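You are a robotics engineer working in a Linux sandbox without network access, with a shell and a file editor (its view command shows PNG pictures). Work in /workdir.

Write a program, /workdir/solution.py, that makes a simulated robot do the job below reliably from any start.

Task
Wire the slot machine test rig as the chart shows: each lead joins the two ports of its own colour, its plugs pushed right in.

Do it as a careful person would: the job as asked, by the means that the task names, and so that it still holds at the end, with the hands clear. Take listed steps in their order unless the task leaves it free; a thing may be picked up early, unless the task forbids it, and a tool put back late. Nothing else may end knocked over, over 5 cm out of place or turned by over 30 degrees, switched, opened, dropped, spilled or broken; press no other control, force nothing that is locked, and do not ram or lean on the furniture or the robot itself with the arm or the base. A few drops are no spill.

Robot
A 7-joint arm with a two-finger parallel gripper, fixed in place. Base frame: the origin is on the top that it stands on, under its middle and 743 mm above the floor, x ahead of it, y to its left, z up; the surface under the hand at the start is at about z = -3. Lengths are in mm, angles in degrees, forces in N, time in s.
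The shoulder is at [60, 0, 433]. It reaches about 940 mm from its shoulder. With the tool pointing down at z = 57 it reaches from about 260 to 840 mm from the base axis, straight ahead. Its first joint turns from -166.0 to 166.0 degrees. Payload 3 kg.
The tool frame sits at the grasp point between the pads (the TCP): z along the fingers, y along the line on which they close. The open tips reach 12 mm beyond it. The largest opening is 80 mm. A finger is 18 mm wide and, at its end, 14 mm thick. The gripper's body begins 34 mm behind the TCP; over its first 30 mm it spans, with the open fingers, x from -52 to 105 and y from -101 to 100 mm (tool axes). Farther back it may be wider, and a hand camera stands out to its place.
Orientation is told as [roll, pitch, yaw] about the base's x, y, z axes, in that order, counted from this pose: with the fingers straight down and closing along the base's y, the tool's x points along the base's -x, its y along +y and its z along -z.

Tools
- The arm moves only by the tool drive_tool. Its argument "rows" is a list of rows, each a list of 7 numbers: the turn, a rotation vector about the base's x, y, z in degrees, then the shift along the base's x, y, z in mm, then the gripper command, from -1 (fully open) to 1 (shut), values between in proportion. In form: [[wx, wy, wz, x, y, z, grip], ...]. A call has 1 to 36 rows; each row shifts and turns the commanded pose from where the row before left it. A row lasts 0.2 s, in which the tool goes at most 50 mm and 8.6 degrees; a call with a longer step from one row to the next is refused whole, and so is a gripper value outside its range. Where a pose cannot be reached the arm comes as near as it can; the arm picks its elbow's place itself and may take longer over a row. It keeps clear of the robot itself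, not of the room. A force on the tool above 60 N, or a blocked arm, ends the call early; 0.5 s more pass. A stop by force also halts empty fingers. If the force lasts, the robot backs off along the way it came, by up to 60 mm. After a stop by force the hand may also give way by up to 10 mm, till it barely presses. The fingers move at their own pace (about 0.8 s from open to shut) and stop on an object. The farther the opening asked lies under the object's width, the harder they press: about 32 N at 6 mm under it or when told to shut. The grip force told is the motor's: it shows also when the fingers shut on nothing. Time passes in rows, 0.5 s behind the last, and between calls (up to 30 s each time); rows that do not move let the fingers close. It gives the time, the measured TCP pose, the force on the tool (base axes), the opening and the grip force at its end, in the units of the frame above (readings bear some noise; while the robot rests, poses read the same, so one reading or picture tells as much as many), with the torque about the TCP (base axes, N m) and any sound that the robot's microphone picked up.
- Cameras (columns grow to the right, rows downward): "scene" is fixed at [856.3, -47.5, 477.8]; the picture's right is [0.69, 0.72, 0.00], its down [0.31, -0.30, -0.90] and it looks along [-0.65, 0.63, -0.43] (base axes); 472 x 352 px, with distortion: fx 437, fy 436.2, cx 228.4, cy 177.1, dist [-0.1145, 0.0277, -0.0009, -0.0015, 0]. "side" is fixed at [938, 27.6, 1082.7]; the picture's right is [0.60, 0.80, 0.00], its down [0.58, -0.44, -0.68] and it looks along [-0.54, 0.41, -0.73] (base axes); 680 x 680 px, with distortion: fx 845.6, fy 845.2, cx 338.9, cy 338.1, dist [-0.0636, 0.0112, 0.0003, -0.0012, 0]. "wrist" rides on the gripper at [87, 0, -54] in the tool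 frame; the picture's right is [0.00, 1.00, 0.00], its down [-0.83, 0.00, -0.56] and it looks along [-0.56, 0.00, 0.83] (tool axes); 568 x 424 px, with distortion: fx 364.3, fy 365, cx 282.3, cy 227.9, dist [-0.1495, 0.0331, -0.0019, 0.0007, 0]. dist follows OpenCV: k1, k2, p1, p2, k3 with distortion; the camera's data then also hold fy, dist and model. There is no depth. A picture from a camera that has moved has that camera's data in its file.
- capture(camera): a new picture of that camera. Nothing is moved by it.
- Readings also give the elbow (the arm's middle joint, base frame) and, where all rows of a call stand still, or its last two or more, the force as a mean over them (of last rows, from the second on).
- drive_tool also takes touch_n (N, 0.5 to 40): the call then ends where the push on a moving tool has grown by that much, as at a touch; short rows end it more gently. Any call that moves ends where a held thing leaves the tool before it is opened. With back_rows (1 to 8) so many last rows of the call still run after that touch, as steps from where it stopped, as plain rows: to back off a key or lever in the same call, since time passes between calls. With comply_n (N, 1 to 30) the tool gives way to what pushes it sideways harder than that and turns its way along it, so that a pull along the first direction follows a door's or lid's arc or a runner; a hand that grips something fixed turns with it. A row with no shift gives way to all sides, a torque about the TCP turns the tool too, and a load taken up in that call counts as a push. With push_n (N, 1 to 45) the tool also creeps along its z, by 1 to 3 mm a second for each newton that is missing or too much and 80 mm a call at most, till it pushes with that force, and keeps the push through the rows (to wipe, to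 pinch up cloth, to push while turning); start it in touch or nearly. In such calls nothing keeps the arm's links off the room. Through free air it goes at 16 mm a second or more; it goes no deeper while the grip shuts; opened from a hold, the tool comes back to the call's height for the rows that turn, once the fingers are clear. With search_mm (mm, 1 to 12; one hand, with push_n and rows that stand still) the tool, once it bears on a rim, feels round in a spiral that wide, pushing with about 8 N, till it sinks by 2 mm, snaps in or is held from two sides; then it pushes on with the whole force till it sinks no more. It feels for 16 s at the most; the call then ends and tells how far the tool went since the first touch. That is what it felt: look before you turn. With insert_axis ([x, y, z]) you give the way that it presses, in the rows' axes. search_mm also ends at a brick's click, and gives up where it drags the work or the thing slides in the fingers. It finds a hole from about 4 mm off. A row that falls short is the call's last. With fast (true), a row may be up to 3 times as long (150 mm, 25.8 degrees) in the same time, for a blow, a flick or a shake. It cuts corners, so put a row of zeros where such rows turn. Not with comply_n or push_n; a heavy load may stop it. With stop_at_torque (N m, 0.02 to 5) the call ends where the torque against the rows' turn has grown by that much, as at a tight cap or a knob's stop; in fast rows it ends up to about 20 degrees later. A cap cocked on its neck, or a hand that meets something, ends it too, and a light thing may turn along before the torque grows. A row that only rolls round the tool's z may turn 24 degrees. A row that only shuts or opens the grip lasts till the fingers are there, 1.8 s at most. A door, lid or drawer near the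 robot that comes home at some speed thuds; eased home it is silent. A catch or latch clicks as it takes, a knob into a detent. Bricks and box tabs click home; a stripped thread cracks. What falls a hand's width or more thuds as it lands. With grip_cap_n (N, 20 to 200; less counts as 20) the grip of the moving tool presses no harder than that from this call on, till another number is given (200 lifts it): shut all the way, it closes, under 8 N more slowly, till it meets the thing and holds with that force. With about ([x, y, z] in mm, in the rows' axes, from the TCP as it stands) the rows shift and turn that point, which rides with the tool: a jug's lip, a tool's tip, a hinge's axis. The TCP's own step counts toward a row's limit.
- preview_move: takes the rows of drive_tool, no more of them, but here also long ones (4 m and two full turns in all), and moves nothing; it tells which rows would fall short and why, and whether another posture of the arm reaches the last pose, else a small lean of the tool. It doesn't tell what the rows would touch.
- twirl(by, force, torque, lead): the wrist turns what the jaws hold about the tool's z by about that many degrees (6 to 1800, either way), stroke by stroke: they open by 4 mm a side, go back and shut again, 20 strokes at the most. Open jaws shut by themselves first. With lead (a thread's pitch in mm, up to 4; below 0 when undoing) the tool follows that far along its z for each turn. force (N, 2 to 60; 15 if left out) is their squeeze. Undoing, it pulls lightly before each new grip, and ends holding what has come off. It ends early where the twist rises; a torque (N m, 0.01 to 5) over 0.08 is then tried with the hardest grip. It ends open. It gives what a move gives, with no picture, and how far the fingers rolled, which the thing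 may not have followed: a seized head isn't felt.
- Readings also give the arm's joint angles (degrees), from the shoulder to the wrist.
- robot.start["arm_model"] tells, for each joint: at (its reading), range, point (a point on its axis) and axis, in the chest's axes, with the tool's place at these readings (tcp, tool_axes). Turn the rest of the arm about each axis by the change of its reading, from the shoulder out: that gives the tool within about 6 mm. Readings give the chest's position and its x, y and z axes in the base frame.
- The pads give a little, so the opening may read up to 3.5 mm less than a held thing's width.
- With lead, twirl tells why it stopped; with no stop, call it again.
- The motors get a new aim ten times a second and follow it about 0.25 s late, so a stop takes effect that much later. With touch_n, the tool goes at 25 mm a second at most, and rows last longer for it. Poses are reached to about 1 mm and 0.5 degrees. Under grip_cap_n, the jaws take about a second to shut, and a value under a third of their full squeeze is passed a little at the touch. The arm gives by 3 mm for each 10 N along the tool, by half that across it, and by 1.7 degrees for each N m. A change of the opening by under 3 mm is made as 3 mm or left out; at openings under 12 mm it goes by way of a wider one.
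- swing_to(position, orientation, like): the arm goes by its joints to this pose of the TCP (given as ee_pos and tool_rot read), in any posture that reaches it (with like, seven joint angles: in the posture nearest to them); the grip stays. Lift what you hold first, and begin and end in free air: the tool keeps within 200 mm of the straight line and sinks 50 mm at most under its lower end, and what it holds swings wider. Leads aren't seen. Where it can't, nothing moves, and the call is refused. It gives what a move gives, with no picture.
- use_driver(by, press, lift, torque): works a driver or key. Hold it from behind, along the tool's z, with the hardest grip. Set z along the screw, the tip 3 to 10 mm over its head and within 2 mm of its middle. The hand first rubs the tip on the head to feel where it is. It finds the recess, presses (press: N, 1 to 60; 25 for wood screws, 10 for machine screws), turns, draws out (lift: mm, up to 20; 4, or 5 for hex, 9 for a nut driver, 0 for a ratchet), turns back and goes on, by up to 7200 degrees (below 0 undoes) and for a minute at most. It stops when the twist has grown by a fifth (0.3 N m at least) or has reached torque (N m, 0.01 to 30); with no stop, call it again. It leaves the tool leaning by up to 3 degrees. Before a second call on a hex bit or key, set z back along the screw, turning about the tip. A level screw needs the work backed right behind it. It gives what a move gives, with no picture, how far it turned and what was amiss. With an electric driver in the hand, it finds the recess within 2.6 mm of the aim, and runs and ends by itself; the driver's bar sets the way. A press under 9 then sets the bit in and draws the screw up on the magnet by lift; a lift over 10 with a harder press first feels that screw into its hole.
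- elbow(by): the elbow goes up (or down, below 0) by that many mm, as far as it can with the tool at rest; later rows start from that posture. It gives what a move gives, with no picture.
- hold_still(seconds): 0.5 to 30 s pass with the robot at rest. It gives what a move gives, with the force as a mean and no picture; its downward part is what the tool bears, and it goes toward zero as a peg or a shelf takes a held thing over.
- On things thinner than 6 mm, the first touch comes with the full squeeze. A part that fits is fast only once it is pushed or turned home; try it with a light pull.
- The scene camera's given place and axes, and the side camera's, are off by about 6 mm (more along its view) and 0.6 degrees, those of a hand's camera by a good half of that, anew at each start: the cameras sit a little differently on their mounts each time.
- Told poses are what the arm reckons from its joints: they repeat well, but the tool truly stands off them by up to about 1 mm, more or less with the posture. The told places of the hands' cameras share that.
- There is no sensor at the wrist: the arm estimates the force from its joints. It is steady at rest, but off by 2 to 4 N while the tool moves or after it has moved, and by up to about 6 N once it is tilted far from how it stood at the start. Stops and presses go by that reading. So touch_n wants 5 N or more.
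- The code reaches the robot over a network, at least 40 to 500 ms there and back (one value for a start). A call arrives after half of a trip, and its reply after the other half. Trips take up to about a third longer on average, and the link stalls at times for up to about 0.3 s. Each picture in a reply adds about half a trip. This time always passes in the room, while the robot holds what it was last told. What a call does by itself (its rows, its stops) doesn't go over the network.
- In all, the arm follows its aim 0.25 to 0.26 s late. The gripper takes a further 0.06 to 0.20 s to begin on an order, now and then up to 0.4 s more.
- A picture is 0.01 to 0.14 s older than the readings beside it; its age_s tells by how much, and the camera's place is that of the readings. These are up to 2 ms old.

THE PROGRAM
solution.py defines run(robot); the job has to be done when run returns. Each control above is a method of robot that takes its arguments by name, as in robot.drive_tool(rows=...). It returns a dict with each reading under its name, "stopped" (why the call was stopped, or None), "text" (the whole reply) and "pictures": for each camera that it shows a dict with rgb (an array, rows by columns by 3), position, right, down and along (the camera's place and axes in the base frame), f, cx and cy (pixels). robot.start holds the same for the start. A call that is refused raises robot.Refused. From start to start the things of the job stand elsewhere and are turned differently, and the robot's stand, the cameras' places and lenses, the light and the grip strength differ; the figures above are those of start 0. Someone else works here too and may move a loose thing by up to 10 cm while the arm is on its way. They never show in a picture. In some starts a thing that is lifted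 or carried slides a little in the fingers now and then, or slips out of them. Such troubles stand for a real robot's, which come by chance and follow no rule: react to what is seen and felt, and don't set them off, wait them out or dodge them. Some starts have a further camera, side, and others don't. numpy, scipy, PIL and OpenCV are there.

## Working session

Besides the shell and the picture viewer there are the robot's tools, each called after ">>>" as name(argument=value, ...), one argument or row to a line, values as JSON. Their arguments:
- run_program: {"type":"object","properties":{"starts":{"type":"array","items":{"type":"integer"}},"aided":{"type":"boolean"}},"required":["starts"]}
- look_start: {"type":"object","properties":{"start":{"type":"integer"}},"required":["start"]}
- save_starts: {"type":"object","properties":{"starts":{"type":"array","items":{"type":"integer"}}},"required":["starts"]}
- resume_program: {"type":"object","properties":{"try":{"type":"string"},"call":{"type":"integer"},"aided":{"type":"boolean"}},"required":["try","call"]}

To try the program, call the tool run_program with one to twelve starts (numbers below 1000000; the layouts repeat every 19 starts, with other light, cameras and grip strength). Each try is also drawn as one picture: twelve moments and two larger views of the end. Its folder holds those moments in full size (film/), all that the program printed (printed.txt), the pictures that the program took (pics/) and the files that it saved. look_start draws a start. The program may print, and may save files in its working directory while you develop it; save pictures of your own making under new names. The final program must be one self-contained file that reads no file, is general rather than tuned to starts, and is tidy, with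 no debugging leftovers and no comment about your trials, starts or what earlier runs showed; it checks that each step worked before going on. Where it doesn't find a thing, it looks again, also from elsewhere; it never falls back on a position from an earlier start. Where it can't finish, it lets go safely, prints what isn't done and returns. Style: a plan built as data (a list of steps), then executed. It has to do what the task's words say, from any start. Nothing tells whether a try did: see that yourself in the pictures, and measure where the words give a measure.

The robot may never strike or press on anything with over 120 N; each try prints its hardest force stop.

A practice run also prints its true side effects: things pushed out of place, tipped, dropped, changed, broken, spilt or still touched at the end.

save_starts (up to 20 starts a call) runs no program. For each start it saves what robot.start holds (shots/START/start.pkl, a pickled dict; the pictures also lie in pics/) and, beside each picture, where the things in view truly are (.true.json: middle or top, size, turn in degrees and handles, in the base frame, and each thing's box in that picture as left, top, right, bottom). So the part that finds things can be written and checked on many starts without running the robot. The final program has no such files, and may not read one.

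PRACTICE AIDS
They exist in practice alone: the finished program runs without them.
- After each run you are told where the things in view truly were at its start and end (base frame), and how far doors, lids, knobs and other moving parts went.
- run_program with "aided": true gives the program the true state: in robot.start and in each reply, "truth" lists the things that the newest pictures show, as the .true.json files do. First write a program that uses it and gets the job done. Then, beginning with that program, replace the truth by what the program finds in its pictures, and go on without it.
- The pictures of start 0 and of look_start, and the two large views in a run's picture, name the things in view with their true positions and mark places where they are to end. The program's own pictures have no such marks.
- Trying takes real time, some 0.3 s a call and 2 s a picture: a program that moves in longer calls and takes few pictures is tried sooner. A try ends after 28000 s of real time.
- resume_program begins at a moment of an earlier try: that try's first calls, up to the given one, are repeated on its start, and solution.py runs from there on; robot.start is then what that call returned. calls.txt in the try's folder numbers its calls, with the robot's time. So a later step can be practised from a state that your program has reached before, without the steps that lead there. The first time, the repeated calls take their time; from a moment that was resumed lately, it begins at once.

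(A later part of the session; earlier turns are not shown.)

```bash
cd /workdir && sed -n 1,420p solution.py
```

```text
"""Wires the slot machine test rig: every lead into the two ports of its own colour.

Lengths are in mm, angles in degrees, forces in N. The rig's own frame has its origin on the table under
the middle of the hub's face: u runs along the faces to the right, n into them, h up.
"""
import contextlib
import functools
import itertools
from collections import namedtuple

import cv2
import numpy as np
from scipy.optimize import least_squares
from scipy.spatial.transform import Rotation

# The rig: colours, the ports' nominal places along u, and the sizes of its parts.
COLOURS = {"yellow": (235, 195, 40), "red": (205, 45, 45), "blue": (45, 105, 200), "green": (50, 155, 65)}
PORTS = {
    ("yellow", "hub"): -72, ("red", "hub"): -24, ("blue", "hub"): 24, ("green", "hub"): 72,
    ("red", "unit"): -345, ("yellow", "unit"): -205, ("green", "unit"): 205, ("blue", "unit"): 345,
}
DEVICES = {
    "red": (96, 100, 48), "yellow": (86, 100, 56), "hub": (198, 100, 52), "green": (90, 104, 60), "blue": (110, 60, 50),
}
HOLES = {"yellow": (13.0, 9.0), "red": (6.0, 6.0), "blue": (13.5, 5.5), "green": (13.0, 9.0)}
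FIELD = (32.0, 24.0)
TAB = (28.0, 10.0)
TAB_SETBACK = 9.0
PORT_HEIGHT = 30.0
HUB_HEIGHT = 52.0
APRON = 250.0

# A plug: length, width and height of its body and of its nose.
BODY = np.array([34.0, 19.0, 14.0])
RELIEF = 8.4
CABLE = 4.0
NOSES = {"yellow": (12.0, 12.0, 8.0), "red": (9.0, 5.0, 5.0), "blue": (8.0, 12.5, 4.5), "green": (12.0, 12.0, 8.0)}

# The way of a cable out of its port: toward the lead's other port, and along n.
CABLE_BEND = np.array([(0, -20), (0, -35), (0, -50), (0, -65), (3, -80), (10, -95), (22, -107)])

UP = np.array([0.0, 0.0, 1.0])
SIGNS = np.array(list(itertools.product((-1, 1), repeat=3)))


class Setback(Exception):
    """A step went otherwise than planned."""


# ---------------------------------------------------------------- geometry

def flat(angle):
    return np.array([np.cos(np.radians(angle)), np.sin(np.radians(angle)), 0.0])


def bearing(vector):
    return float(np.degrees(np.arctan2(vector[1], vector[0])))


def wrap(angle):
    return (angle + 180.0) % 360.0 - 180.0


def turn(axis, angle):
    return Rotation.from_rotvec(np.multiply.outer(angle, axis), degrees=True).as_matrix()


def rotation_between(first, second):
    return Rotation.from_matrix(second @ first.T).as_rotvec(degrees=True)


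def hand_axes(heading, lean=0.0, roll=0.0):
    """Tool axes with the camera toward a heading, the hand leant back from it and rolled about it."""
    return turn(UP, heading) @ turn(flat(0), roll) @ turn(flat(90), -lean) @ np.diag([1.0, -1.0, -1.0])


class Pose:
    """A place and three axes (as columns). A plug's x runs to its nose."""

    def __init__(self, pos, axes):
        self.pos, self.axes = np.array(pos, float), np.array(axes, float)

    heading = property(lambda self: bearing(self.axes[:, 0]))
    pitch = property(lambda self: -float(np.degrees(np.arcsin(self.axes[2, 0]))))
    inverse = property(lambda self: Pose(-self.pos @ self.axes, self.axes.T))

    def __matmul__(self, other):
        return Pose(self.apply(other.pos), self.axes @ other.axes)

    def __add__(self, shift):
        return Pose(self.pos + shift, self.axes)

    def apply(self, points):
        return np.asarray(points, float) @ self.axes.T + self.pos

    def nudged(self, change, pivot=0.0):
        """The pose after a shift along its own axes and a turn about a point on its x."""
        spin = turn(change[3:], 1)
        return self @ Pose(change[:3] + pivot * (flat(0) - spin[:, 0]), spin)


ORIGIN = Pose(np.zeros(3), np.eye(3))


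class Box:
    """A box between two corners that are given in a pose's axes."""

    def __init__(self, pose, low, high):
        self.pose, self.middle, self.half = pose, np.add(low, high) / 2, np.abs(np.subtract(high, low)) / 2

    corners = property(lambda self: self.pose.apply(self.middle + SIGNS * self.half))

    def distance(self, points):
        return (np.abs(self.pose.inverse.apply(points) - self.middle) - self.half).max(-1)


def plane(origin, first, second, half_first, half_second, step):
    a = np.arange(-round(half_first / step), round(half_first / step) + 1) * step
    b = np.arange(-round(half_second / step), round(half_second / step) + 1) * step
    return origin + a[None, :, None] * first + b[:, None, None] * second


def skin(low, high, step):
    """Points all over the surface of a box."""
    lines = [np.linspace(a, b, int(abs(b - a) / step) + 2) for a, b in zip(low, high)]
    points = np.stack(np.meshgrid(*lines), -1).reshape(-1, 3)
    return points[((points == low) | (points == high)).any(1)]


# ---------------------------------------------------------------- pictures

def opponent(rgb):
    """Brightness, red against green and warm against blue, on a log scale."""
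    v = np.log(np.asarray(rgb, np.float32) + 12)
    return np.stack([v.mean(-1), v[..., 0] - v[..., 1], (v[..., 0] + v[..., 1]) / 2 - v[..., 2]], -1)


class View:
    """A picture with its camera, corrected for how the camera really sits on its mount."""

    def __init__(self, picture, mount=np.zeros(6)):
        self.rgb = picture["rgb"]
        u, _, vt = np.linalg.svd(np.array([picture["right"], picture["down"], picture["along"]], float))
        self.eye = np.array(picture["position"], float) + mount[:3] @ (u @ vt)
        self.axes = Rotation.from_rotvec(mount[3:], degrees=True).as_matrix() @ u @ vt
        self.focal = np.array([picture["f"], picture.get("fy", picture["f"])])
        self.centre = np.array([picture["cx"], picture["cy"]])
        self.dist = np.array(picture.get("dist", np.zeros(5)), float)
        self.tints = None

    def pixels(self, points):
        q = (np.asarray(points, float) - self.eye) @ self.axes.T
        depth = np.maximum(q[..., 2], 1e-3)
        x, y = np.clip(q[..., 0] / depth, -1.3, 1.3), np.clip(q[..., 1] / depth, -1.3, 1.3)
        k1, k2, p1, p2, k3 = self.dist
        r = x * x + y * y
        gain = 1 + r * (k1 + r * (k2 + r * k3))
        bent = np.stack([x * gain + 2 * p1 * x * y + p2 * (r + 2 * x * x),
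                         y * gain + p1 * (r + 2 * y * y) + 2 * p2 * x * y], -1)
        return bent * self.focal + self.centre

    def sample(self, image, points):
        px = self.pixels(points).astype(np.float32)
        height, width = image.shape[:2]
        inside = (px[..., 0] >= 0) & (px[..., 0] <= width - 1) & (px[..., 1] >= 0) & (px[..., 1] <= height - 1)
        return cv2.remap(image, px[..., 0], px[..., 1], cv2.INTER_LINEAR, borderMode=cv2.BORDER_REPLICATE), inside

    def tint(self, colour):
        """How far each pixel leans to a lead's colour."""
        if self.tints is None:
            light, red, warm = np.moveaxis(opponent(cv2.GaussianBlur(np.float32(self.rgb), (0, 0), 0.9)), -1, 0)
            self.tints = {
                "yellow": warm + 0.25 * (light - 4.5) - 2 * np.maximum(np.abs(red - 0.12) - 0.15, 0),
                "red": red,
                "blue": np.minimum(-warm, 0.5 * red - warm + 0.1),
                "green": np.minimum(-red, warm - 0.5 * red + 0.1),
            }
        return self.tints[colour]

    def blank(self, colour, boxes):
        """Takes what some boxes hide out of a colour's picture."""
        mask = np.zeros(self.rgb.shape[:2], np.uint8)
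        for box in boxes:
            points = box.pose.apply(skin(box.middle - box.half, box.middle + box.half, 5))
            sights = (points - self.eye) @ self.axes.T
            points = points[np.abs(sights[:, :2]).max(1) < 1.2 * sights[:, 2]]
            if len(points) > 2:
                cv2.fillConvexPoly(mask, cv2.convexHull(np.int32(self.pixels(points))), 1)
        self.tint(colour)[mask > 0] = np.nan


# ---------------------------------------------------------------- finding the rig

def rounded_box(grid, size, radius):
    q = np.abs(grid[..., :2]) - np.array(size) / 2 + radius
    distance = np.linalg.norm(np.maximum(q, 0), axis=-1) + np.minimum(q.max(-1), 0) - radius
    return np.clip(0.5 - distance / 0.8, 0, 1).astype(np.float32)


def peak(scores):
    """The best score and its place from the middle, to a part of a cell."""
    row, col = np.unravel_index(scores.argmax(), scores.shape)
    if row in (0, scores.shape[0] - 1) or col in (0, scores.shape[1] - 1):
        return 0.0, np.zeros(2)
    offset = []
    for index, line in ((col, scores[row]), (row, scores[:, col])):
        a, b, c = line[index - 1:index + 2]
        offset.append(index + 0.5 * (a - c) / min(a - 2 * b + c, -1e-9) - (len(line) - 1) / 2)
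    return float(scores.max()), np.array(offset)


def find_hub(view, centre, reach, step=4.0):
    """The place that looks most like the hub's top, as (score, middle of its face, heading)."""
    top = np.full((96, 196, 3), 225, np.uint8)
    top[58:88, 13:184] = 140
    top[33:42, 14:94] = 130
    for k, rgb in enumerate(COLOURS.values()):
        top[4:14, 12 + 48 * k:40 + 48 * k] = rgb
    weights = np.float32([1, 1.5, 1.5])
    pattern = cv2.GaussianBlur(opponent(top), (0, 0), 1.5) * weights
    pattern = cv2.resize(pattern, None, fx=1 / step, fy=1 / step, interpolation=cv2.INTER_AREA)
    image = opponent(cv2.GaussianBlur(view.rgb, (0, 0), 0.8)) * weights
    origin = np.array([centre[0], centre[1], HUB_HEIGHT])
    level, seen = view.sample(image, plane(origin, flat(0), flat(90), reach, reach, step))
    level = level + np.random.default_rng(0).normal(0, 0.04, level.shape).astype(np.float32)
    seen = cv2.erode(seen.astype(np.uint8), np.ones((15, 15), np.uint8))
    size, middle = level.shape[0], (level.shape[0] - 1) / 2
    rows, cols = pattern.shape[:2]
    found = []
    for angle in range(0, 360, 4):
        spin = cv2.getRotationMatrix2D((middle, middle), angle, 1)
        turned = cv2.warpAffine(level, spin, (size, size), borderMode=cv2.BORDER_REFLECT)
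        scores = cv2.matchTemplate(turned, pattern, cv2.TM_CCOEFF_NORMED)
        scores *= cv2.warpAffine(seen, spin, (size, size))[rows // 2:, cols // 2:][:scores.shape[0], :scores.shape[1]]
        _, score, _, (col, row) = cv2.minMaxLoc(scores)
        front = origin + step * turn(UP, angle) @ [col + (cols - 1) / 2 - middle, row - 0.5 - middle, 0]
        found.append((score, front * [1, 1, 0], angle + 90.0))
    return max(found, key=lambda hit: hit[0])


def find_mark(view, centre, right, up, colour, size, hole, reach, step=0.4):
    """The score and the pixel of a coloured tab, or of a port's field with its hole."""
    half = np.array(size) / 2 + 3
    grid = plane(np.zeros(3), flat(0), flat(90), *half, step)
    pattern = rounded_box(grid, size, 2.5 if hole else 0.5)
    if hole:
        pattern = pattern - rounded_box(grid, hole, 3.0 if hole[0] == hole[1] else 0.3)
    hue = opponent(COLOURS[colour])[1:]
    image = opponent(view.rgb)[..., 1:] @ (hue / np.linalg.norm(hue))
    patch, seen = view.sample(image, plane(centre, right, up, *(half + reach), step))
    scores = cv2.matchTemplate(patch, pattern, cv2.TM_CCOEFF_NORMED)
    scores[cv2.matchTemplate(np.float32(~seen), np.ones_like(pattern), cv2.TM_CCORR) > 0.5] = 0
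    score, offset = peak(scores)
    return score, view.pixels(centre + step * (offset[0] * right + offset[1] * up))


class Rig:
    """The row of devices and the wrist camera's seat, fitted together to all sightings of the coloured marks."""

    def __init__(self, front, heading):
        self.guess = np.r_[np.zeros(6), front, heading, np.zeros(8)]
        self.spread = np.r_[[4.0] * 3, [0.4] * 3, 30, 30, 12, 5, [25.0, 2.5] * 4]
        self.state = self.guess.copy()
        self.sightings = []

    mount = property(lambda self: self.state[:6])
    heading = property(lambda self: self.state[9])
    frame = property(lambda self: Pose(self.state[6:9], turn(UP, self.heading - 90)))
    table = property(lambda self: self.state[8])
    along = property(lambda self: flat(self.heading - 90))
    inward = property(lambda self: flat(self.heading))
    station = property(lambda self: Pose(self.point(0, -110, 340), hand_axes(self.heading, 20)))

    def point(self, u, n, h):
        return self.state[6:9] + u * self.along + n * self.inward + h * UP

    def local(self, points):
        return self.frame.inverse.apply(points)

    def mark(self, colour, kind):
        if kind == "tab":
            return self.point(PORTS[colour, "hub"], TAB_SETBACK, HUB_HEIGHT)
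        shift = self.state[10:].reshape(4, 2)[list(COLOURS).index(colour)] * (kind == "unit")
        return self.point(PORTS[colour, kind] + shift[0], shift[1], PORT_HEIGHT)

    def seat(self, port):
        """The pose of a plug that is right in."""
        return Pose(self.mark(*port) - BODY[0] / 2 * self.inward, turn(UP, self.heading))

    def overhang(self, port, place):
        """How far a port's plug and cable, once they are in, are in the way of fingers at a place: 0 to 1."""
        mate = PORTS[port[0], "hub"] + PORTS[port[0], "unit"] - PORTS[port]
        path = CABLE_BEND * [np.sign(mate - PORTS[port]), 1] + [PORTS[port], 0]
        return float(np.clip((55 - np.linalg.norm(path - self.local(place)[:2], axis=1).min()) / 20, 0, 1))

    def boxes(self):
        """The devices and the chart behind them."""
        boxes = [Box(self.frame, (-300, 110, -50), (300, 400, 280))]
        for name, (width, depth, height) in DEVICES.items():
            u, n, _ = np.zeros(3) if name == "hub" else self.local(self.mark(name, "unit"))
            boxes.append(Box(self.frame, (u - width / 2 - 3, n, -50), (u + width / 2 + 3, n + depth, height + 2)))
        return boxes

    def sight(self, picture, colour, kind, reach):
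        shape = (self.inward, colour, TAB, None) if kind == "tab" else (UP, colour, FIELD, HOLES[colour])
        score, pixel = find_mark(View(picture, self.mount), self.mark(colour, kind), self.along, *shape, reach)
        if score > 0.58:
            self.sightings.append((picture, colour, kind, pixel))
        return score > 0.58

    def misfit(self, state):
        self.state = state
        pictures = {id(sighting[0]): sighting[0] for sighting in self.sightings}
        views = {key: View(picture, self.mount) for key, picture in pictures.items()}
        errors = [views[id(picture)].pixels(self.mark(colour, kind)) - pixel
                  for picture, colour, kind, pixel in self.sightings]
        return np.concatenate(errors + [0.5 * (state - self.guess) / self.spread])

    def solve(self):
        self.state = least_squares(self.misfit, self.state, loss="soft_l1", x_scale=self.spread).x


# ---------------------------------------------------------------- finding plugs

Plug = namedtuple("Plug", "colour pose view", defaults=[None])

# How far a plug may be off its guessed pose: along and about its own x, y and z, turning about x = pivot.
# Only the outline ahead of x = rear counts.
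Freedom = namedtuple("Freedom", "spread pivot rear")
LYING = Freedom((8, 8, 0.5, 1, 1, 25), 0, -30)
TIPPED = Freedom((8, 8, 1, 15, 3, 25), 0, -30)
RAISED = Freedom((3, 3, 3, 6, 10, 5), 15, -30)
TAKEN = Freedom((4, 1.5, 0.05, 0.1, 0.1, 1.5), 0, -8)
HELD = Freedom((0.05, 1.5, 4, 1, 0.1, 1.5), 0, -8)
HELD_BEHIND = Freedom((0.3, 1, 0.6, 1, 4, 4), -19, -18)
CLINGING = Freedom((4, 3, 4, 8, 5, 5), 0, -8)
PLUGGED = Freedom((6, 2, 0.3, 0.3, 0.3, 4), 0, -30)
HANGING = Freedom((4, 1.5, 2, 0.5, 8, 6), 22, -30)


def plug_parts(colour):
    """Corner points of a plug's three convex parts: rounded body, strain relief and nose."""
    octant = np.array([v for v in np.ndindex(3, 3, 3) if max(v) == 2], float)
    body = SIGNS[:, None] * (BODY / 2 - 2 + 2 * octant / np.linalg.norm(octant, axis=1, keepdims=True))
    ring = np.array([[0, *flat(angle)[:2]] for angle in range(0, 360, 30)])
    relief = np.r_[4.5 * ring - [16, 0, 0], 2.75 * ring - [29, 0, 0]]
    nose = SIGNS * np.array(NOSES[colour]) / 2 + [(BODY[0] + NOSES[colour][0]) / 2, 0, 0]
    return body.reshape(-1, 3), relief, nose


def plug_boxes(plug):
    return [Box(plug.pose, part.min(0) - 30 * UP, part.max(0)) for part in plug_parts(plug.colour)]


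def contour(view, pose, colour):
    """Points of a plug that lie on its coloured outline in a view, and the outward directions in the picture."""
    parts = plug_parts(colour)
    pixels = [view.pixels(pose.apply(part)).astype(np.float32) for part in parts]
    hulls = [cv2.convexHull(px, returnPoints=False)[:, 0] for px in pixels]
    facing = pose.inverse.apply(view.eye)[0] > BODY[0] / 2
    points, normals = [], []
    for k, count, covers in ((0, 60, (1, 2) if facing else (1,)), (1, 20, (0,))):
        loop = np.r_[hulls[k], hulls[k][0]]
        sides = np.diff(pixels[k][loop], axis=0)
        run = np.r_[0, np.cumsum(np.linalg.norm(sides, axis=1) + 1e-6)]
        stops = np.linspace(0, run[-1], count, endpoint=False)
        spots = np.stack([np.interp(stops, run, column) for column in parts[k][loop].T], 1)
        keep = spots[:, 0] > -28
        for other in covers:
            shape = pixels[other][hulls[other]]
            keep &= [cv2.pointPolygonTest(shape, px.tolist(), True) < -1.5 for px in view.pixels(pose.apply(spots))]
        points.append(spots[keep])
        normals.append(sides[np.searchsorted(run, stops[keep], "right") - 1, ::-1] * [1, -1])
    if facing:
        _, width, height = NOSES[colour]
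        root = np.array([[BODY[0] / 2, y, height / 2] for y in range(-4, 5, 2) if abs(y) < width / 2 - 1])
        across = view.pixels(pose.apply(root + [0, 1, 0])) - view.pixels(pose.apply(root))
        points.append(root)
        normals.append(across[:, ::-1] * [-1, 1])
    normals = np.concatenate(normals)
    return np.concatenate(points), normals / (np.linalg.norm(normals, axis=1, keepdims=True) + 1e-9)


def edges(image, pixels, normals, reach):
    """Where an image falls off most along each direction, and by how much (nan outside the picture)."""
    offsets = np.arange(-reach - 2, reach + 2.01, 0.5)
    spots = (pixels[:, None] + offsets[:, None] * normals[:, None]).astype(np.float32)
    profile = cv2.remap(image, spots[..., 0], spots[..., 1], cv2.INTER_LINEAR, borderValue=np.nan)
    fall = np.nan_to_num(profile[:, :-4] - profile[:, 4:])
    index = 1 + (fall * np.exp(-0.5 * (offsets[2:-2] / (reach + 1)) ** 2))[:, 1:-1].argmax(1)
    before, best, after = (fall[np.arange(len(fall)), index + k] for k in (-1, 0, 1))
    shift = np.clip(0.5 * (before - after) / np.minimum(before - 2 * best + after, -1e-6), -1, 1)
    return offsets[2:-2][index] + 0.5 * shift, np.where(np.isnan(profile).any(1), np.nan, best)


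def fit_plug(views, colour, guess, freedom):
    """Lays a plug's outline on pictures. Gives the share of it that was found, and the pose."""
    change, spread = np.zeros(6), np.array(freedom.spread, float)
    for margin in (6, 5, 3, 2, 1.5):
        pose, *nearby = (guess.nudged(change + step, freedom.pivot) for step in 0.1 * np.eye(7, 6, -1))
        sightings = []
        for view in views:
            points, normals = contour(view, pose, colour)
            points, normals = points[points[:, 0] > freedom.rear], normals[points[:, 0] > freedom.rear]
            if len(points) < 15:
                return 0.0, guess
            reach = margin * view.focal[0] / np.linalg.norm(guess.pos - view.eye)
            pixels = view.pixels(pose.apply(points))
            offset, fall = edges(view.tint(colour), pixels, normals, max(2.0, reach))
            if np.isfinite(fall).sum() < 15:
                return 0.0, guess
            moved = np.array([view.pixels(other.apply(points)) for other in nearby])
            sightings.append((points, offset, fall, ((moved - pixels) * normals).sum(2).T / 0.1))
        points, offset, fall, slopes = map(np.concatenate, zip(*sightings))
        trust = weight = np.clip(np.nan_to_num(fall) / max(0.6 * np.nanmedian(fall), 0.07), 0, 1) ** 2
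        for _ in range(5):
            step = np.linalg.solve(slopes.T * trust @ slopes + np.diag(spread ** -2),
                                   slopes.T * trust @ offset - change / spread ** 2)
            miss = (offset - slopes @ step) / (0.5 + 0.15 * reach)
            trust = weight / (1 + miss ** 2)
```

```bash
cd /workdir && sed -n 420,860p solution.py
```

```text
            trust = weight / (1 + miss ** 2)
        change += step
    seen = np.isfinite(fall)
    found, (x, y, _) = (weight * (np.abs(miss) < 2))[seen], points[seen].T
    zones = [x < -18, (x > -18) & (x < -14), (np.abs(x) < 14) & (y > 0), (np.abs(x) < 14) & (y < 0), x > 14]
    shares = [found[zone].mean() for zone in zones if zone.any()]
    return float(np.mean(shares) + min(shares)) / 2, guess.nudged(change, freedom.pivot)


def best_fit(views, colour, guesses, freedom):
    return max((fit_plug(views, colour, guess, freedom) for guess in guesses), key=lambda fit: fit[0])


def fit_lying(view, colour, guesses):
    """Fits a plug on the table, flat or tipped toward its side. Gives the score and its pose as if it lay flat."""
    score, pose = best_fit([view], colour, guesses, LYING)
    if score < 0.7:
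        tipped = [guess.nudged(np.r_[0, 0, 3, roll, 0, 0]) for guess in guesses for roll in (90, 35, -35)]
        other_score, other = best_fit([view], colour, tipped, TIPPED)
        if other_score - 0.1 > score:
            score, pose = other_score - 0.1, other
    return score, Pose([*pose.pos[:2], guesses[0].pos[2]], turn(UP, pose.heading))


def fit_raised(views, colour, pose):
    """A plug may lie on another or be propped up by its cable. Gives that pose if it fits clearly better, or None."""
    guesses = [pose.nudged(np.r_[0, 0, lift, 0, pitch, 0], RAISED.pivot)
               for lift, pitch in ((0, 8), (14, 0), (14, -20))]
    score, other = fit_plug(views, colour, best_fit(views, colour, guesses, RAISED)[1], RAISED)
    differs = abs(other.pitch) > 7 or other.pos[2] > pose.pos[2] + 3.5
    if differs and other.pos[2] > pose.pos[2] and score > max(fit_plug(views, colour, pose, LYING)[0] + 0.07, 0.5):
        return Pose(other.pos, turn(UP, other.heading) @ turn(flat(90), other.pitch))
    return None


class Overview:
    """One picture laid flat on the table: the plugs that lie there and the spots that each lead covers."""

    STEP = 1.5

    def __init__(self, view, rig, hidden):
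        self.view = view
        height = view.eye[2] - rig.table
        centre = view.eye - view.axes[2] * height / min(view.axes[2, 2], -0.5)
        reach = min(height, 300)
        self.grid = plane(np.r_[centre[:2], rig.table + 6], flat(0), flat(90), reach, reach, self.STEP)
        inward = rig.local(self.grid)[..., 1]
        seen = np.uint8(view.sample(view.rgb, self.grid)[1] & (inward < 40))
        for box in hidden:
            rays = np.maximum(box.corners, [-np.inf, -np.inf, rig.table]) - view.eye
            shadow = view.eye + rays * (6 - height) / np.minimum(rays[:, 2:], -10)
            cv2.fillConvexPoly(seen, cv2.convexHull(np.int32((shadow - self.grid[0, 0])[:, :2] / self.STEP)), 0)
        self.seen = seen > 0
        self.covered, self.plugs = {}, {}
        disc = cv2.getStructuringElement(cv2.MORPH_ELLIPSE, (7, 7))
        top = self.seen & (inward > -200)
        for colour, least in (("yellow", 0.1), ("red", 0.12), ("blue", -0.1), ("green", -0.1)):
            image = view.sample(view.tint(colour), self.grid)[0]
            ground = cv2.medianBlur(np.uint8(np.clip(100 * (image + 1), 0, 255)), 45) / 100 - 1
            ground = np.maximum(ground, max(least, np.median(image[top]) if top.any() else least))
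            rise = np.float32(np.maximum(image - ground, 0) * (self.seen & (image > least + 0.25)))
            self.covered[colour] = rise > 0.25
            solid = cv2.morphologyEx(rise, cv2.MORPH_OPEN, disc) * (inward > -APRON)
            self.plugs[colour] = self.fit_blobs(colour, solid)

    def fit_blobs(self, colour, solid):
        bumps = cv2.GaussianBlur(np.minimum(solid, 0.5), (0, 0), 6 / self.STEP)
        found = []
        for _ in range(5):
            row, col = np.unravel_index(bumps.argmax(), bumps.shape)
            if bumps[row, col] < 0.08:
                break
            cv2.circle(bumps, (int(col), int(row)), int(20 / self.STEP), 0, -1)
            near = np.linalg.norm(self.grid - self.grid[row, col], axis=-1) < 24
            blob = self.grid[near & (solid > solid[row, col] / 2)]
            if len(blob) < 20:
                continue
            heading = bearing(np.linalg.eigh(np.cov(blob.T))[1][:, -1])
            fits = []
            for extras in ((0, 180), (45, 90, 135, 225, 270, 315)):
                if all(score < 0.7 for score, _ in fits):
                    guesses = [Pose(blob.mean(0) + UP, turn(UP, heading + extra)) for extra in extras]
                    fits.append(fit_lying(self.view, colour, guesses))
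            found.append(max(fits, key=lambda fit: fit[0]))
        plugs = []
        for score, pose in sorted(found, key=lambda fit: -fit[0]):
            if score > 0.48 and all(np.linalg.norm(pose.pos - other.pose.pos) > 15 for other in plugs):
                plugs.append(Plug(colour, pose, self.view))
        return plugs

    def level(self, z):
        """The points at another height that the camera sees in line with the grid's."""
        rays = self.grid - self.view.eye
        return self.view.eye + rays * (z - self.view.eye[2]) / rays[..., 2:]

    def lookup(self, mask, points):
        """Which points lie on a mask, as the camera sees them."""
        corner, rays = self.grid[0, 0] - self.view.eye, points - self.view.eye
        cells = np.round((rays * corner[2] / rays[..., 2:] - corner)[..., :2] / self.STEP).astype(int)
        inside = ((cells >= 0) & (cells < len(mask))).all(-1)
        cells = np.clip(cells, 0, len(mask) - 1)
        return mask[cells[..., 1], cells[..., 0]] * inside

    def trace(self, plug):
        """Points along a plug's cable, as far as it can be followed."""
        ridge = cv2.GaussianBlur(np.float32(self.covered[plug.colour]), (0, 0), 1.5)
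        ray = plug.pose.apply([-26, 0, 0]) - self.view.eye
        course = [self.view.eye + ray * (self.grid[0, 0, 2] - 4 - self.view.eye[2]) / ray[2]]
        heading, bends, lost = plug.pose.heading + 180, np.arange(-40, 41, 5), 0
        while len(course) < 130 and lost < 6:
            probes = course[-1] + np.multiply.outer([6, 6, 11, 16], [flat(heading + bend) for bend in bends])
            marks = self.lookup(ridge, probes).mean(0) * np.cos(np.radians(bends))
            lost = 0 if marks.max() > 0.08 else lost + 1
            heading += 0 if lost else bends[marks.argmax()]
            course.append(course[-1] + 6 * flat(heading))
        return np.array(course[:len(course) - lost])

    def others(self, colour):
        """The spots covered by the leads of the other colours."""
        return np.any([mask for other, mask in self.covered.items() if other != colour], 0)


# ---------------------------------------------------------------- the arm

CAMERA = np.array([87.0, 0.0, -54.0])
CAMERA_TILT = 34.0
GAPE = 27.0
LIGHT, FIRM = 20, 200
PALM = np.concatenate([skin(low, high, 12) for low, high in (
    ((-21, -101, -100), (21, 101, -34)), ((-28, -50, -100), (28, 50, -60)), ((-52, -25, -83), (-27, 25, -47)),
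    ((70, -18, -85), (110, 18, -47)), ((20, -18, -90), (70, 18, -62)))])
FINGER = np.concatenate([skin((-9, 0, -10), (9, 14, 12), 4), skin((-10, 0, -34), (10, 25, -12), 8)])


def fingers(width):
    finger = FINGER + [0, width / 2, 0]
    return np.r_[finger, finger * [1, -1, 1]]


def clearance(hand, boxes, width=GAPE):
    points = hand.apply(np.r_[PALM, fingers(width)])
    return min((box.distance(points).min() for box in boxes if box.distance(hand.pos) < 170), default=np.inf)


def viewpoint(target, axes, distance, angle=CAMERA_TILT):
    """The hand's pose that has a point at a distance from the camera and at an angle to the fingers."""
    sight = np.array([-np.sin(np.radians(angle)), 0, np.cos(np.radians(angle))])
    return Pose(target - axes @ (CAMERA + distance * sight), axes)


class Arm:
    """Moves between poses of the tool, and tells which poses can be reached."""

    def __init__(self, robot):
        self.robot = robot
        self.reading = robot.start
        self.model = {key: np.array(value, float) for key, value in robot.start["arm_model"].items()}
        self.chest = np.array(robot.start["chest position"], float)
        self.shoulder = self.chest + self.model["point"][1]
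        self.grip = -1.0
        self.squeeze = FIRM
        self.aim = None
        self.sounds = ""

    width = property(lambda self: self.reading["gripper_width"])
    force = property(lambda self: np.array(self.reading["wrist_force"], float))
    overturned = property(lambda self: abs(self.reading["joint angles"][4]) > 115)

    @property
    def pose(self):
        spin = Rotation.from_euler("xyz", self.reading["tool_rot"], degrees=True).as_matrix()
        return Pose(self.reading["ee_pos"], spin @ hand_axes(180))

    def forward(self, joints):
        spin, shift = np.tile(np.eye(3), (len(joints), 1, 1)), np.tile(self.chest, (len(joints), 1))
        points, axes = [], []
        for point, axis, angle in zip(self.model["point"], self.model["axis"], (joints - self.model["at"]).T):
            points.append(spin @ point + shift)
            axes.append(spin @ axis)
            spin = spin @ turn(axis / np.linalg.norm(axis), angle)
            shift = points[-1] - spin @ point
        tcp, tool = spin @ self.model["tcp"] + shift, spin @ self.model["tool_axes"].T
        return tcp, tool, np.stack(points, 1), np.stack(axes, 1)

    def postures(self, poses):
        """The joint angles for poses, with the elbow up, and which of them leave room in every joint."""
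        places, frames = np.array([pose.pos for pose in poses]), np.array([pose.axes for pose in poses])
        out = places - self.shoulder
        joints = np.tile([0.0, 35, 0, 115, 0, 35, 0], (len(poses), 1))
        joints[:, 0] = np.degrees(np.arctan2(out[:, 1], out[:, 0]))
        joints[:, 6] = wrap(joints[:, 0] - np.degrees(np.arctan2(frames[:, 1, 1], frames[:, 0, 1])) + 135) - 45
        for _ in range(25):
            tcp, tool, points, axes = self.forward(joints)
            twist = Rotation.from_matrix(frames @ tool.transpose(0, 2, 1)).as_rotvec()
            error = np.c_[places - tcp, 300 * twist, -20 * np.radians(joints[:, 2])]
            upright = np.broadcast_to(20 * np.eye(7)[:, 2:3], (len(poses), 7, 1))
            slopes = np.concatenate([np.cross(axes, tcp[:, None] - points), 300 * axes, upright], 2)
            change = np.linalg.solve(slopes @ slopes.transpose(0, 2, 1) + 300 * np.eye(7), slopes @ error[..., None])
            joints += np.clip(np.degrees(change[..., 0]), -15, 15)
            joints[:, 3] = np.maximum(joints[:, 3], 36)
        room = np.minimum(joints - self.model["range"][:, 0], self.model["range"][:, 1] - joints)
        there = np.linalg.norm(error[:, :6], axis=1) < 1.0
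        return joints, there & (joints[:, 1] > -22) & (room > [10, 2, 10, 2, 10, 4, 10]).all(1)

    def reachable(self, poses):
        return self.postures(poses)[1]

    def rows(self, poses, step, pace):
        """Rows through poses, turning the way that keeps the last joint in the middle of its range."""
        here, wrist, rows = self.pose, self.reading["joint angles"][6], []
        for there in poses:
            wrist += wrap(bearing(there.pos - self.shoulder) - bearing(here.pos - self.shoulder))
            yaw = wrap(bearing(there.axes[:, 1]) - bearing(here.axes[:, 1]))
            if abs(yaw) > 30:
                yaw = min((yaw - 360, yaw, yaw + 360), key=lambda yaw: abs(wrist - yaw - self.model["range"][6].mean()))
            tip = Rotation.from_matrix(turn(UP, -yaw) @ there.axes @ here.axes.T).as_rotvec(degrees=True)
            shift = there.pos - here.pos
            count = int(np.ceil(max(1, np.linalg.norm(shift) / step, (abs(yaw) + np.linalg.norm(tip)) / pace)))
            spins = [Rotation.from_matrix(turn(UP, yaw * k / count) @ turn(tip, k / count)) for k in range(count + 1)]
            rows += [[*(b * a.inv()).as_rotvec(degrees=True).tolist(), *(shift / count).tolist(), self.grip]
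                     for a, b in zip(spins, spins[1:])]
            here, wrist = there, wrist - yaw
        return rows

    def allows(self, *poses):
        """Whether the robot itself finds nothing against a way through these poses."""
        try:
            return "would fall short" not in self.robot.preview_move(rows=self.rows(poses, 200, 60)[:36])
        except self.robot.Refused:
            return False

    def drive(self, rows, **options):
        """Runs rows. Gives why they were stopped, or None."""
        for first in range(0, len(rows), 36):
            self.reading = self.robot.drive_tool(rows=rows[first:first + 36], grip_cap_n=self.squeeze, **options)
            self.sounds += str(self.reading.get("heard", ""))
            if self.reading["stopped"]:
                return self.reading["stopped"]
        return None

    def move(self, *poses, step=40.0, pace=7.0, **options):
        return self.drive(self.rows(poses, step, pace), **options)

    def swing(self, pose):
        """Goes to a pose by the joints, into the plain posture."""
        angles = Rotation.from_matrix(pose.axes @ hand_axes(180).T).as_euler("xyz", degrees=True)
        joints = self.postures([pose])[0][0].tolist()
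        self.reading = self.robot.swing_to(position=pose.pos.tolist(), orientation=angles.tolist(), like=joints)

    def raise_elbow(self):
        self.reading = self.robot.elbow(by=150)

    def off(self, pose):
        return np.linalg.norm(self.pose.pos - pose.pos)

    def strain(self, spin, shift):
        """Moves the arm's aim, which lies ahead of the tool while it pushes."""
        aim = self.aim or self.pose
        stopped = self.drive([[*spin.tolist(), *shift.tolist(), self.grip]])
        self.aim = None if stopped else Pose(aim.pos + shift, turn(spin, 1) @ aim.axes)
        return stopped

    def relax(self):
        """Takes the aim back to where the tool is."""
        if self.aim:
            row = np.r_[rotation_between(self.aim.axes, self.pose.axes), self.pose.pos - self.aim.pos]
            self.drive([[*(0.19 * row).tolist(), self.grip]] * 5)
        self.aim = None

    def stay(self, count=1, **options):
        return self.drive([[0, 0, 0, 0, 0, 0, self.grip]] * count, **options)

    def open(self, width):
        grip = 1 - width / 40.0
        if grip != self.grip:
            self.grip = grip
            self.stay()

    def picture(self, camera="wrist"):
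        return self.robot.capture(camera=camera)["pictures"][camera]


# ---------------------------------------------------------------- grasps

class Grasp(namedtuple("Grasp", "lean roll flip along rise yaw")):
    """A way to take a lying plug by its sides.

    The hand leans back over the cable, rolls about the plug and, flipped, has its camera at the rear.
    The TCP lies `along` ahead of the body's middle, and the fingers end `rise` higher than they could.
    Where room is short, the hand comes down askew by `yaw`.
    """

    span, taper, freedom = BODY[1], 0.0, HELD
    gape = property(lambda self: GAPE + 0.45 * abs(self.yaw))
    closing = property(lambda self: self.hold)
    entry = property(lambda self: self.landing + 35 * UP)

    @property
    @functools.cache
    def hold(self):
        """The hand's pose in the plug's axes."""
        lean, roll = np.radians([abs(self.lean), abs(self.roll)])
        reach = 12 * np.cos(lean) + 9 * np.sin(lean)
        tip = 14 * np.sin(roll) + max(0.0, 1.2 - abs(self.roll) / 12) + self.rise
        half = self.span / 2 + 1.5 * np.sin(roll)
        side = half * np.cos(roll) - reach * np.sin(roll) - self.span / 2
        height = tip + half * np.sin(roll) + reach * np.cos(roll) - BODY[2] / 2
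        axes = hand_axes(self.yaw, self.lean, self.roll) @ turn(UP, 180 * self.flip)
        return Pose([self.along, np.sign(self.roll) * side, height], axes)

    @property
    def landing(self):
        """Where the open fingers come down."""
        return self.hold + (self.gape - self.span) / 2 * np.sin(np.radians(abs(self.roll))) * UP

    @property
    def squeeze(self):
        """A hard grip of a rolled hand would twist the plug out."""
        return LIGHT if abs(self.roll) > 7 else FIRM

    @property
    def firm(self):
        """Whether it keeps the plug level and bears the push into a port."""
        return not self.yaw and not self.roll and -10 <= self.along <= 4 and self.lean >= 0

    @property
    def cost(self):
        lean = abs(self.lean - 22) / 12 if not self.roll else 1.5 + abs(self.lean) / 6
        place = abs(self.along + 4) / 4 + 0.4 * self.rise
        return lean + place + abs(self.roll) / 2.5 + 5 * self.flip + abs(self.yaw) / 3


class CableGrasp(Grasp):
    """A way to take a cable from the table."""

    span, gape, squeeze = CABLE, 17.0, LIGHT
    cost = property(lambda self: abs(self.lean) / 3 + abs(self.roll))


class RearGrasp(namedtuple("RearGrasp", "roll flip")):
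    """A way to hold a plug in a port by its round strain relief.

    The fingers bear on the back of the body, and the hand may roll, which takes it farther.
    """

    span, taper, freedom, gape, squeeze = RELIEF, 3.7, HELD_BEHIND, 18.0, FIRM
    landing = property(lambda self: self.hold + [-3, 0, 0])
    closing = property(lambda self: self.hold + [0.7, 0, 0])
    entry = property(lambda self: self.landing + -20 * self.hold.axes[:, 2])

    @property
    def hold(self):
        axes = hand_axes(0, 0, self.roll) @ turn(UP, 180 * self.flip)
        return Pose([-BODY[0] / 2 - 9, 0, 0] - 4 * axes[:, 2], axes)


def either_way(*angles):
    return [side * angle for angle in angles for side in (1, -1)]


def all_grasps():
    rolls = [0] + either_way(3, 6, 9, 12, 15, 18, 21)
    square = itertools.product((-12, 0, 6, 14, 22, 30, 38), rolls, (0, 1), (-4, -9, 2, 9, -14, -19), (0, 4.5), [0])
    askew = itertools.product((0, 14, 30), [0] + either_way(6, 12, 16), [0], (-4, -12), (0, 4.5), either_way(12, 24))
    grasps = [Grasp(*values) for values in itertools.chain(square, askew)]
    return sorted((grasp for grasp in grasps if not grasp.rise or abs(grasp.roll) < 8), key=lambda grasp: grasp.cost)


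GRASPS = all_grasps()
CABLE_GRASPS = [CableGrasp(lean, 0, flip, 0, -1.6, 0) for lean in (0, 6, -6, 14, -14) for flip in (0, 1)]
REAR_GRASPS = [RearGrasp(roll, flip) for flip in (0, 1) for roll in [0] + either_way(*range(4, 31, 2))]


# ---------------------------------------------------------------- the job

HOVER = 65.0      # the hand waits this far over a grasp
CARRY = 58.0      # a plug is carried this high over the table
STANDOFF = 6.0    # a nose is lined up this far off its port
SLACK = 1.1       # a plug that stands out farther is pushed again
SKEW = 3.0        # and so is one that is turned by more degrees
BITE = 1.7        # a nose that is this deep in its port bears the plug

# The stages of a push: the force, and how the plug is rocked about its own x, y and z.
ROCKS = [(0, -2.5, 0), (0, 0, 2), (0, 2.5, 0), (0, 0, -2), (3, -1, 0), (-3, -1, 0), (0, -5, 0), (0, 5, 0), (0, 0, 0)]
PUSHES = [(force, (0, 0, 0)) for force in (10, 16, 22, 26, 28, 32, 36, 40, 43, 46, 48)]
PUSHES += [(50, rock) for rock in ROCKS for _ in range(2)]


class Job:
    """What is known about the rig and the leads, and the steps that the plan is made of."""

    def __init__(self, robot):
        self.robot, self.arm = robot, Arm(robot)
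        self.rig = None
        self.loose = {colour: [] for colour in COLOURS}    # the plugs on the table, as last seen
        self.measured = set()    # ports that have been sighted
        self.cleared = set()     # ports before which no plug is to be laid
        self.entered = set()     # ports that a plug has been left in
        self.filled = set()      # ports that have a plug now
        self.home = {}           # ports whose plug is right in, with its depth as seen
        self.checked = set()     # those of them that were seen after anything was last handled
        self.skews = {}          # how far their plugs were seen to be turned
        self.failed = []         # grasps that came to nothing, with the plug's colour
        self.missed = []         # places where a cable could not be taken
        self.attempts = dict.fromkeys(PORTS, 0)
        self.grasp, self.width = GRASPS[0], 0.0
        self.bite = BITE
        self.topples = 0
        self.rolls = itertools.cycle((4, 0, -4, 0))

    # ---- getting about

    def fixtures(self, but=None):
        plugs = [Plug(port[0], self.rig.seat(port)) for port in self.filled if port != but]
        return self.rig.boxes() + [box for plug in plugs for box in plug_boxes(plug)]

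    def travel(self, *poses):
        """Goes through free air."""
        if self.arm.move(*poses) or self.arm.off(poses[-1]) > 12:
            raise Setback("the hand did not get to where it was sent")

    def rise(self, height):
        """Lifts the hand gently until no part of it is lower than a height over the table."""
        lack = self.rig.table + height - self.arm.pose.apply(np.r_[PALM, fingers(self.arm.width)])[:, 2].min()
        if lack > 3:
            self.arm.move(self.arm.pose + lack * UP, step=5, touch_n=20)

    def view(self):
        return View(self.arm.picture(), self.rig.mount)

    def glance(self, colour):
        """A view of a plug on the table from where the hand is, which may be over a device."""
        view = self.view()
        if self.rig.local(view.eye)[1] > 0:
            view.blank(colour, self.rig.boxes()[1:])
        return view

    def look(self, poses):
        """Takes a picture from the first of these poses that is reachable and clear."""
        boxes = self.fixtures()
        for pose, reachable in zip(poses, self.arm.reachable(poses)):
```

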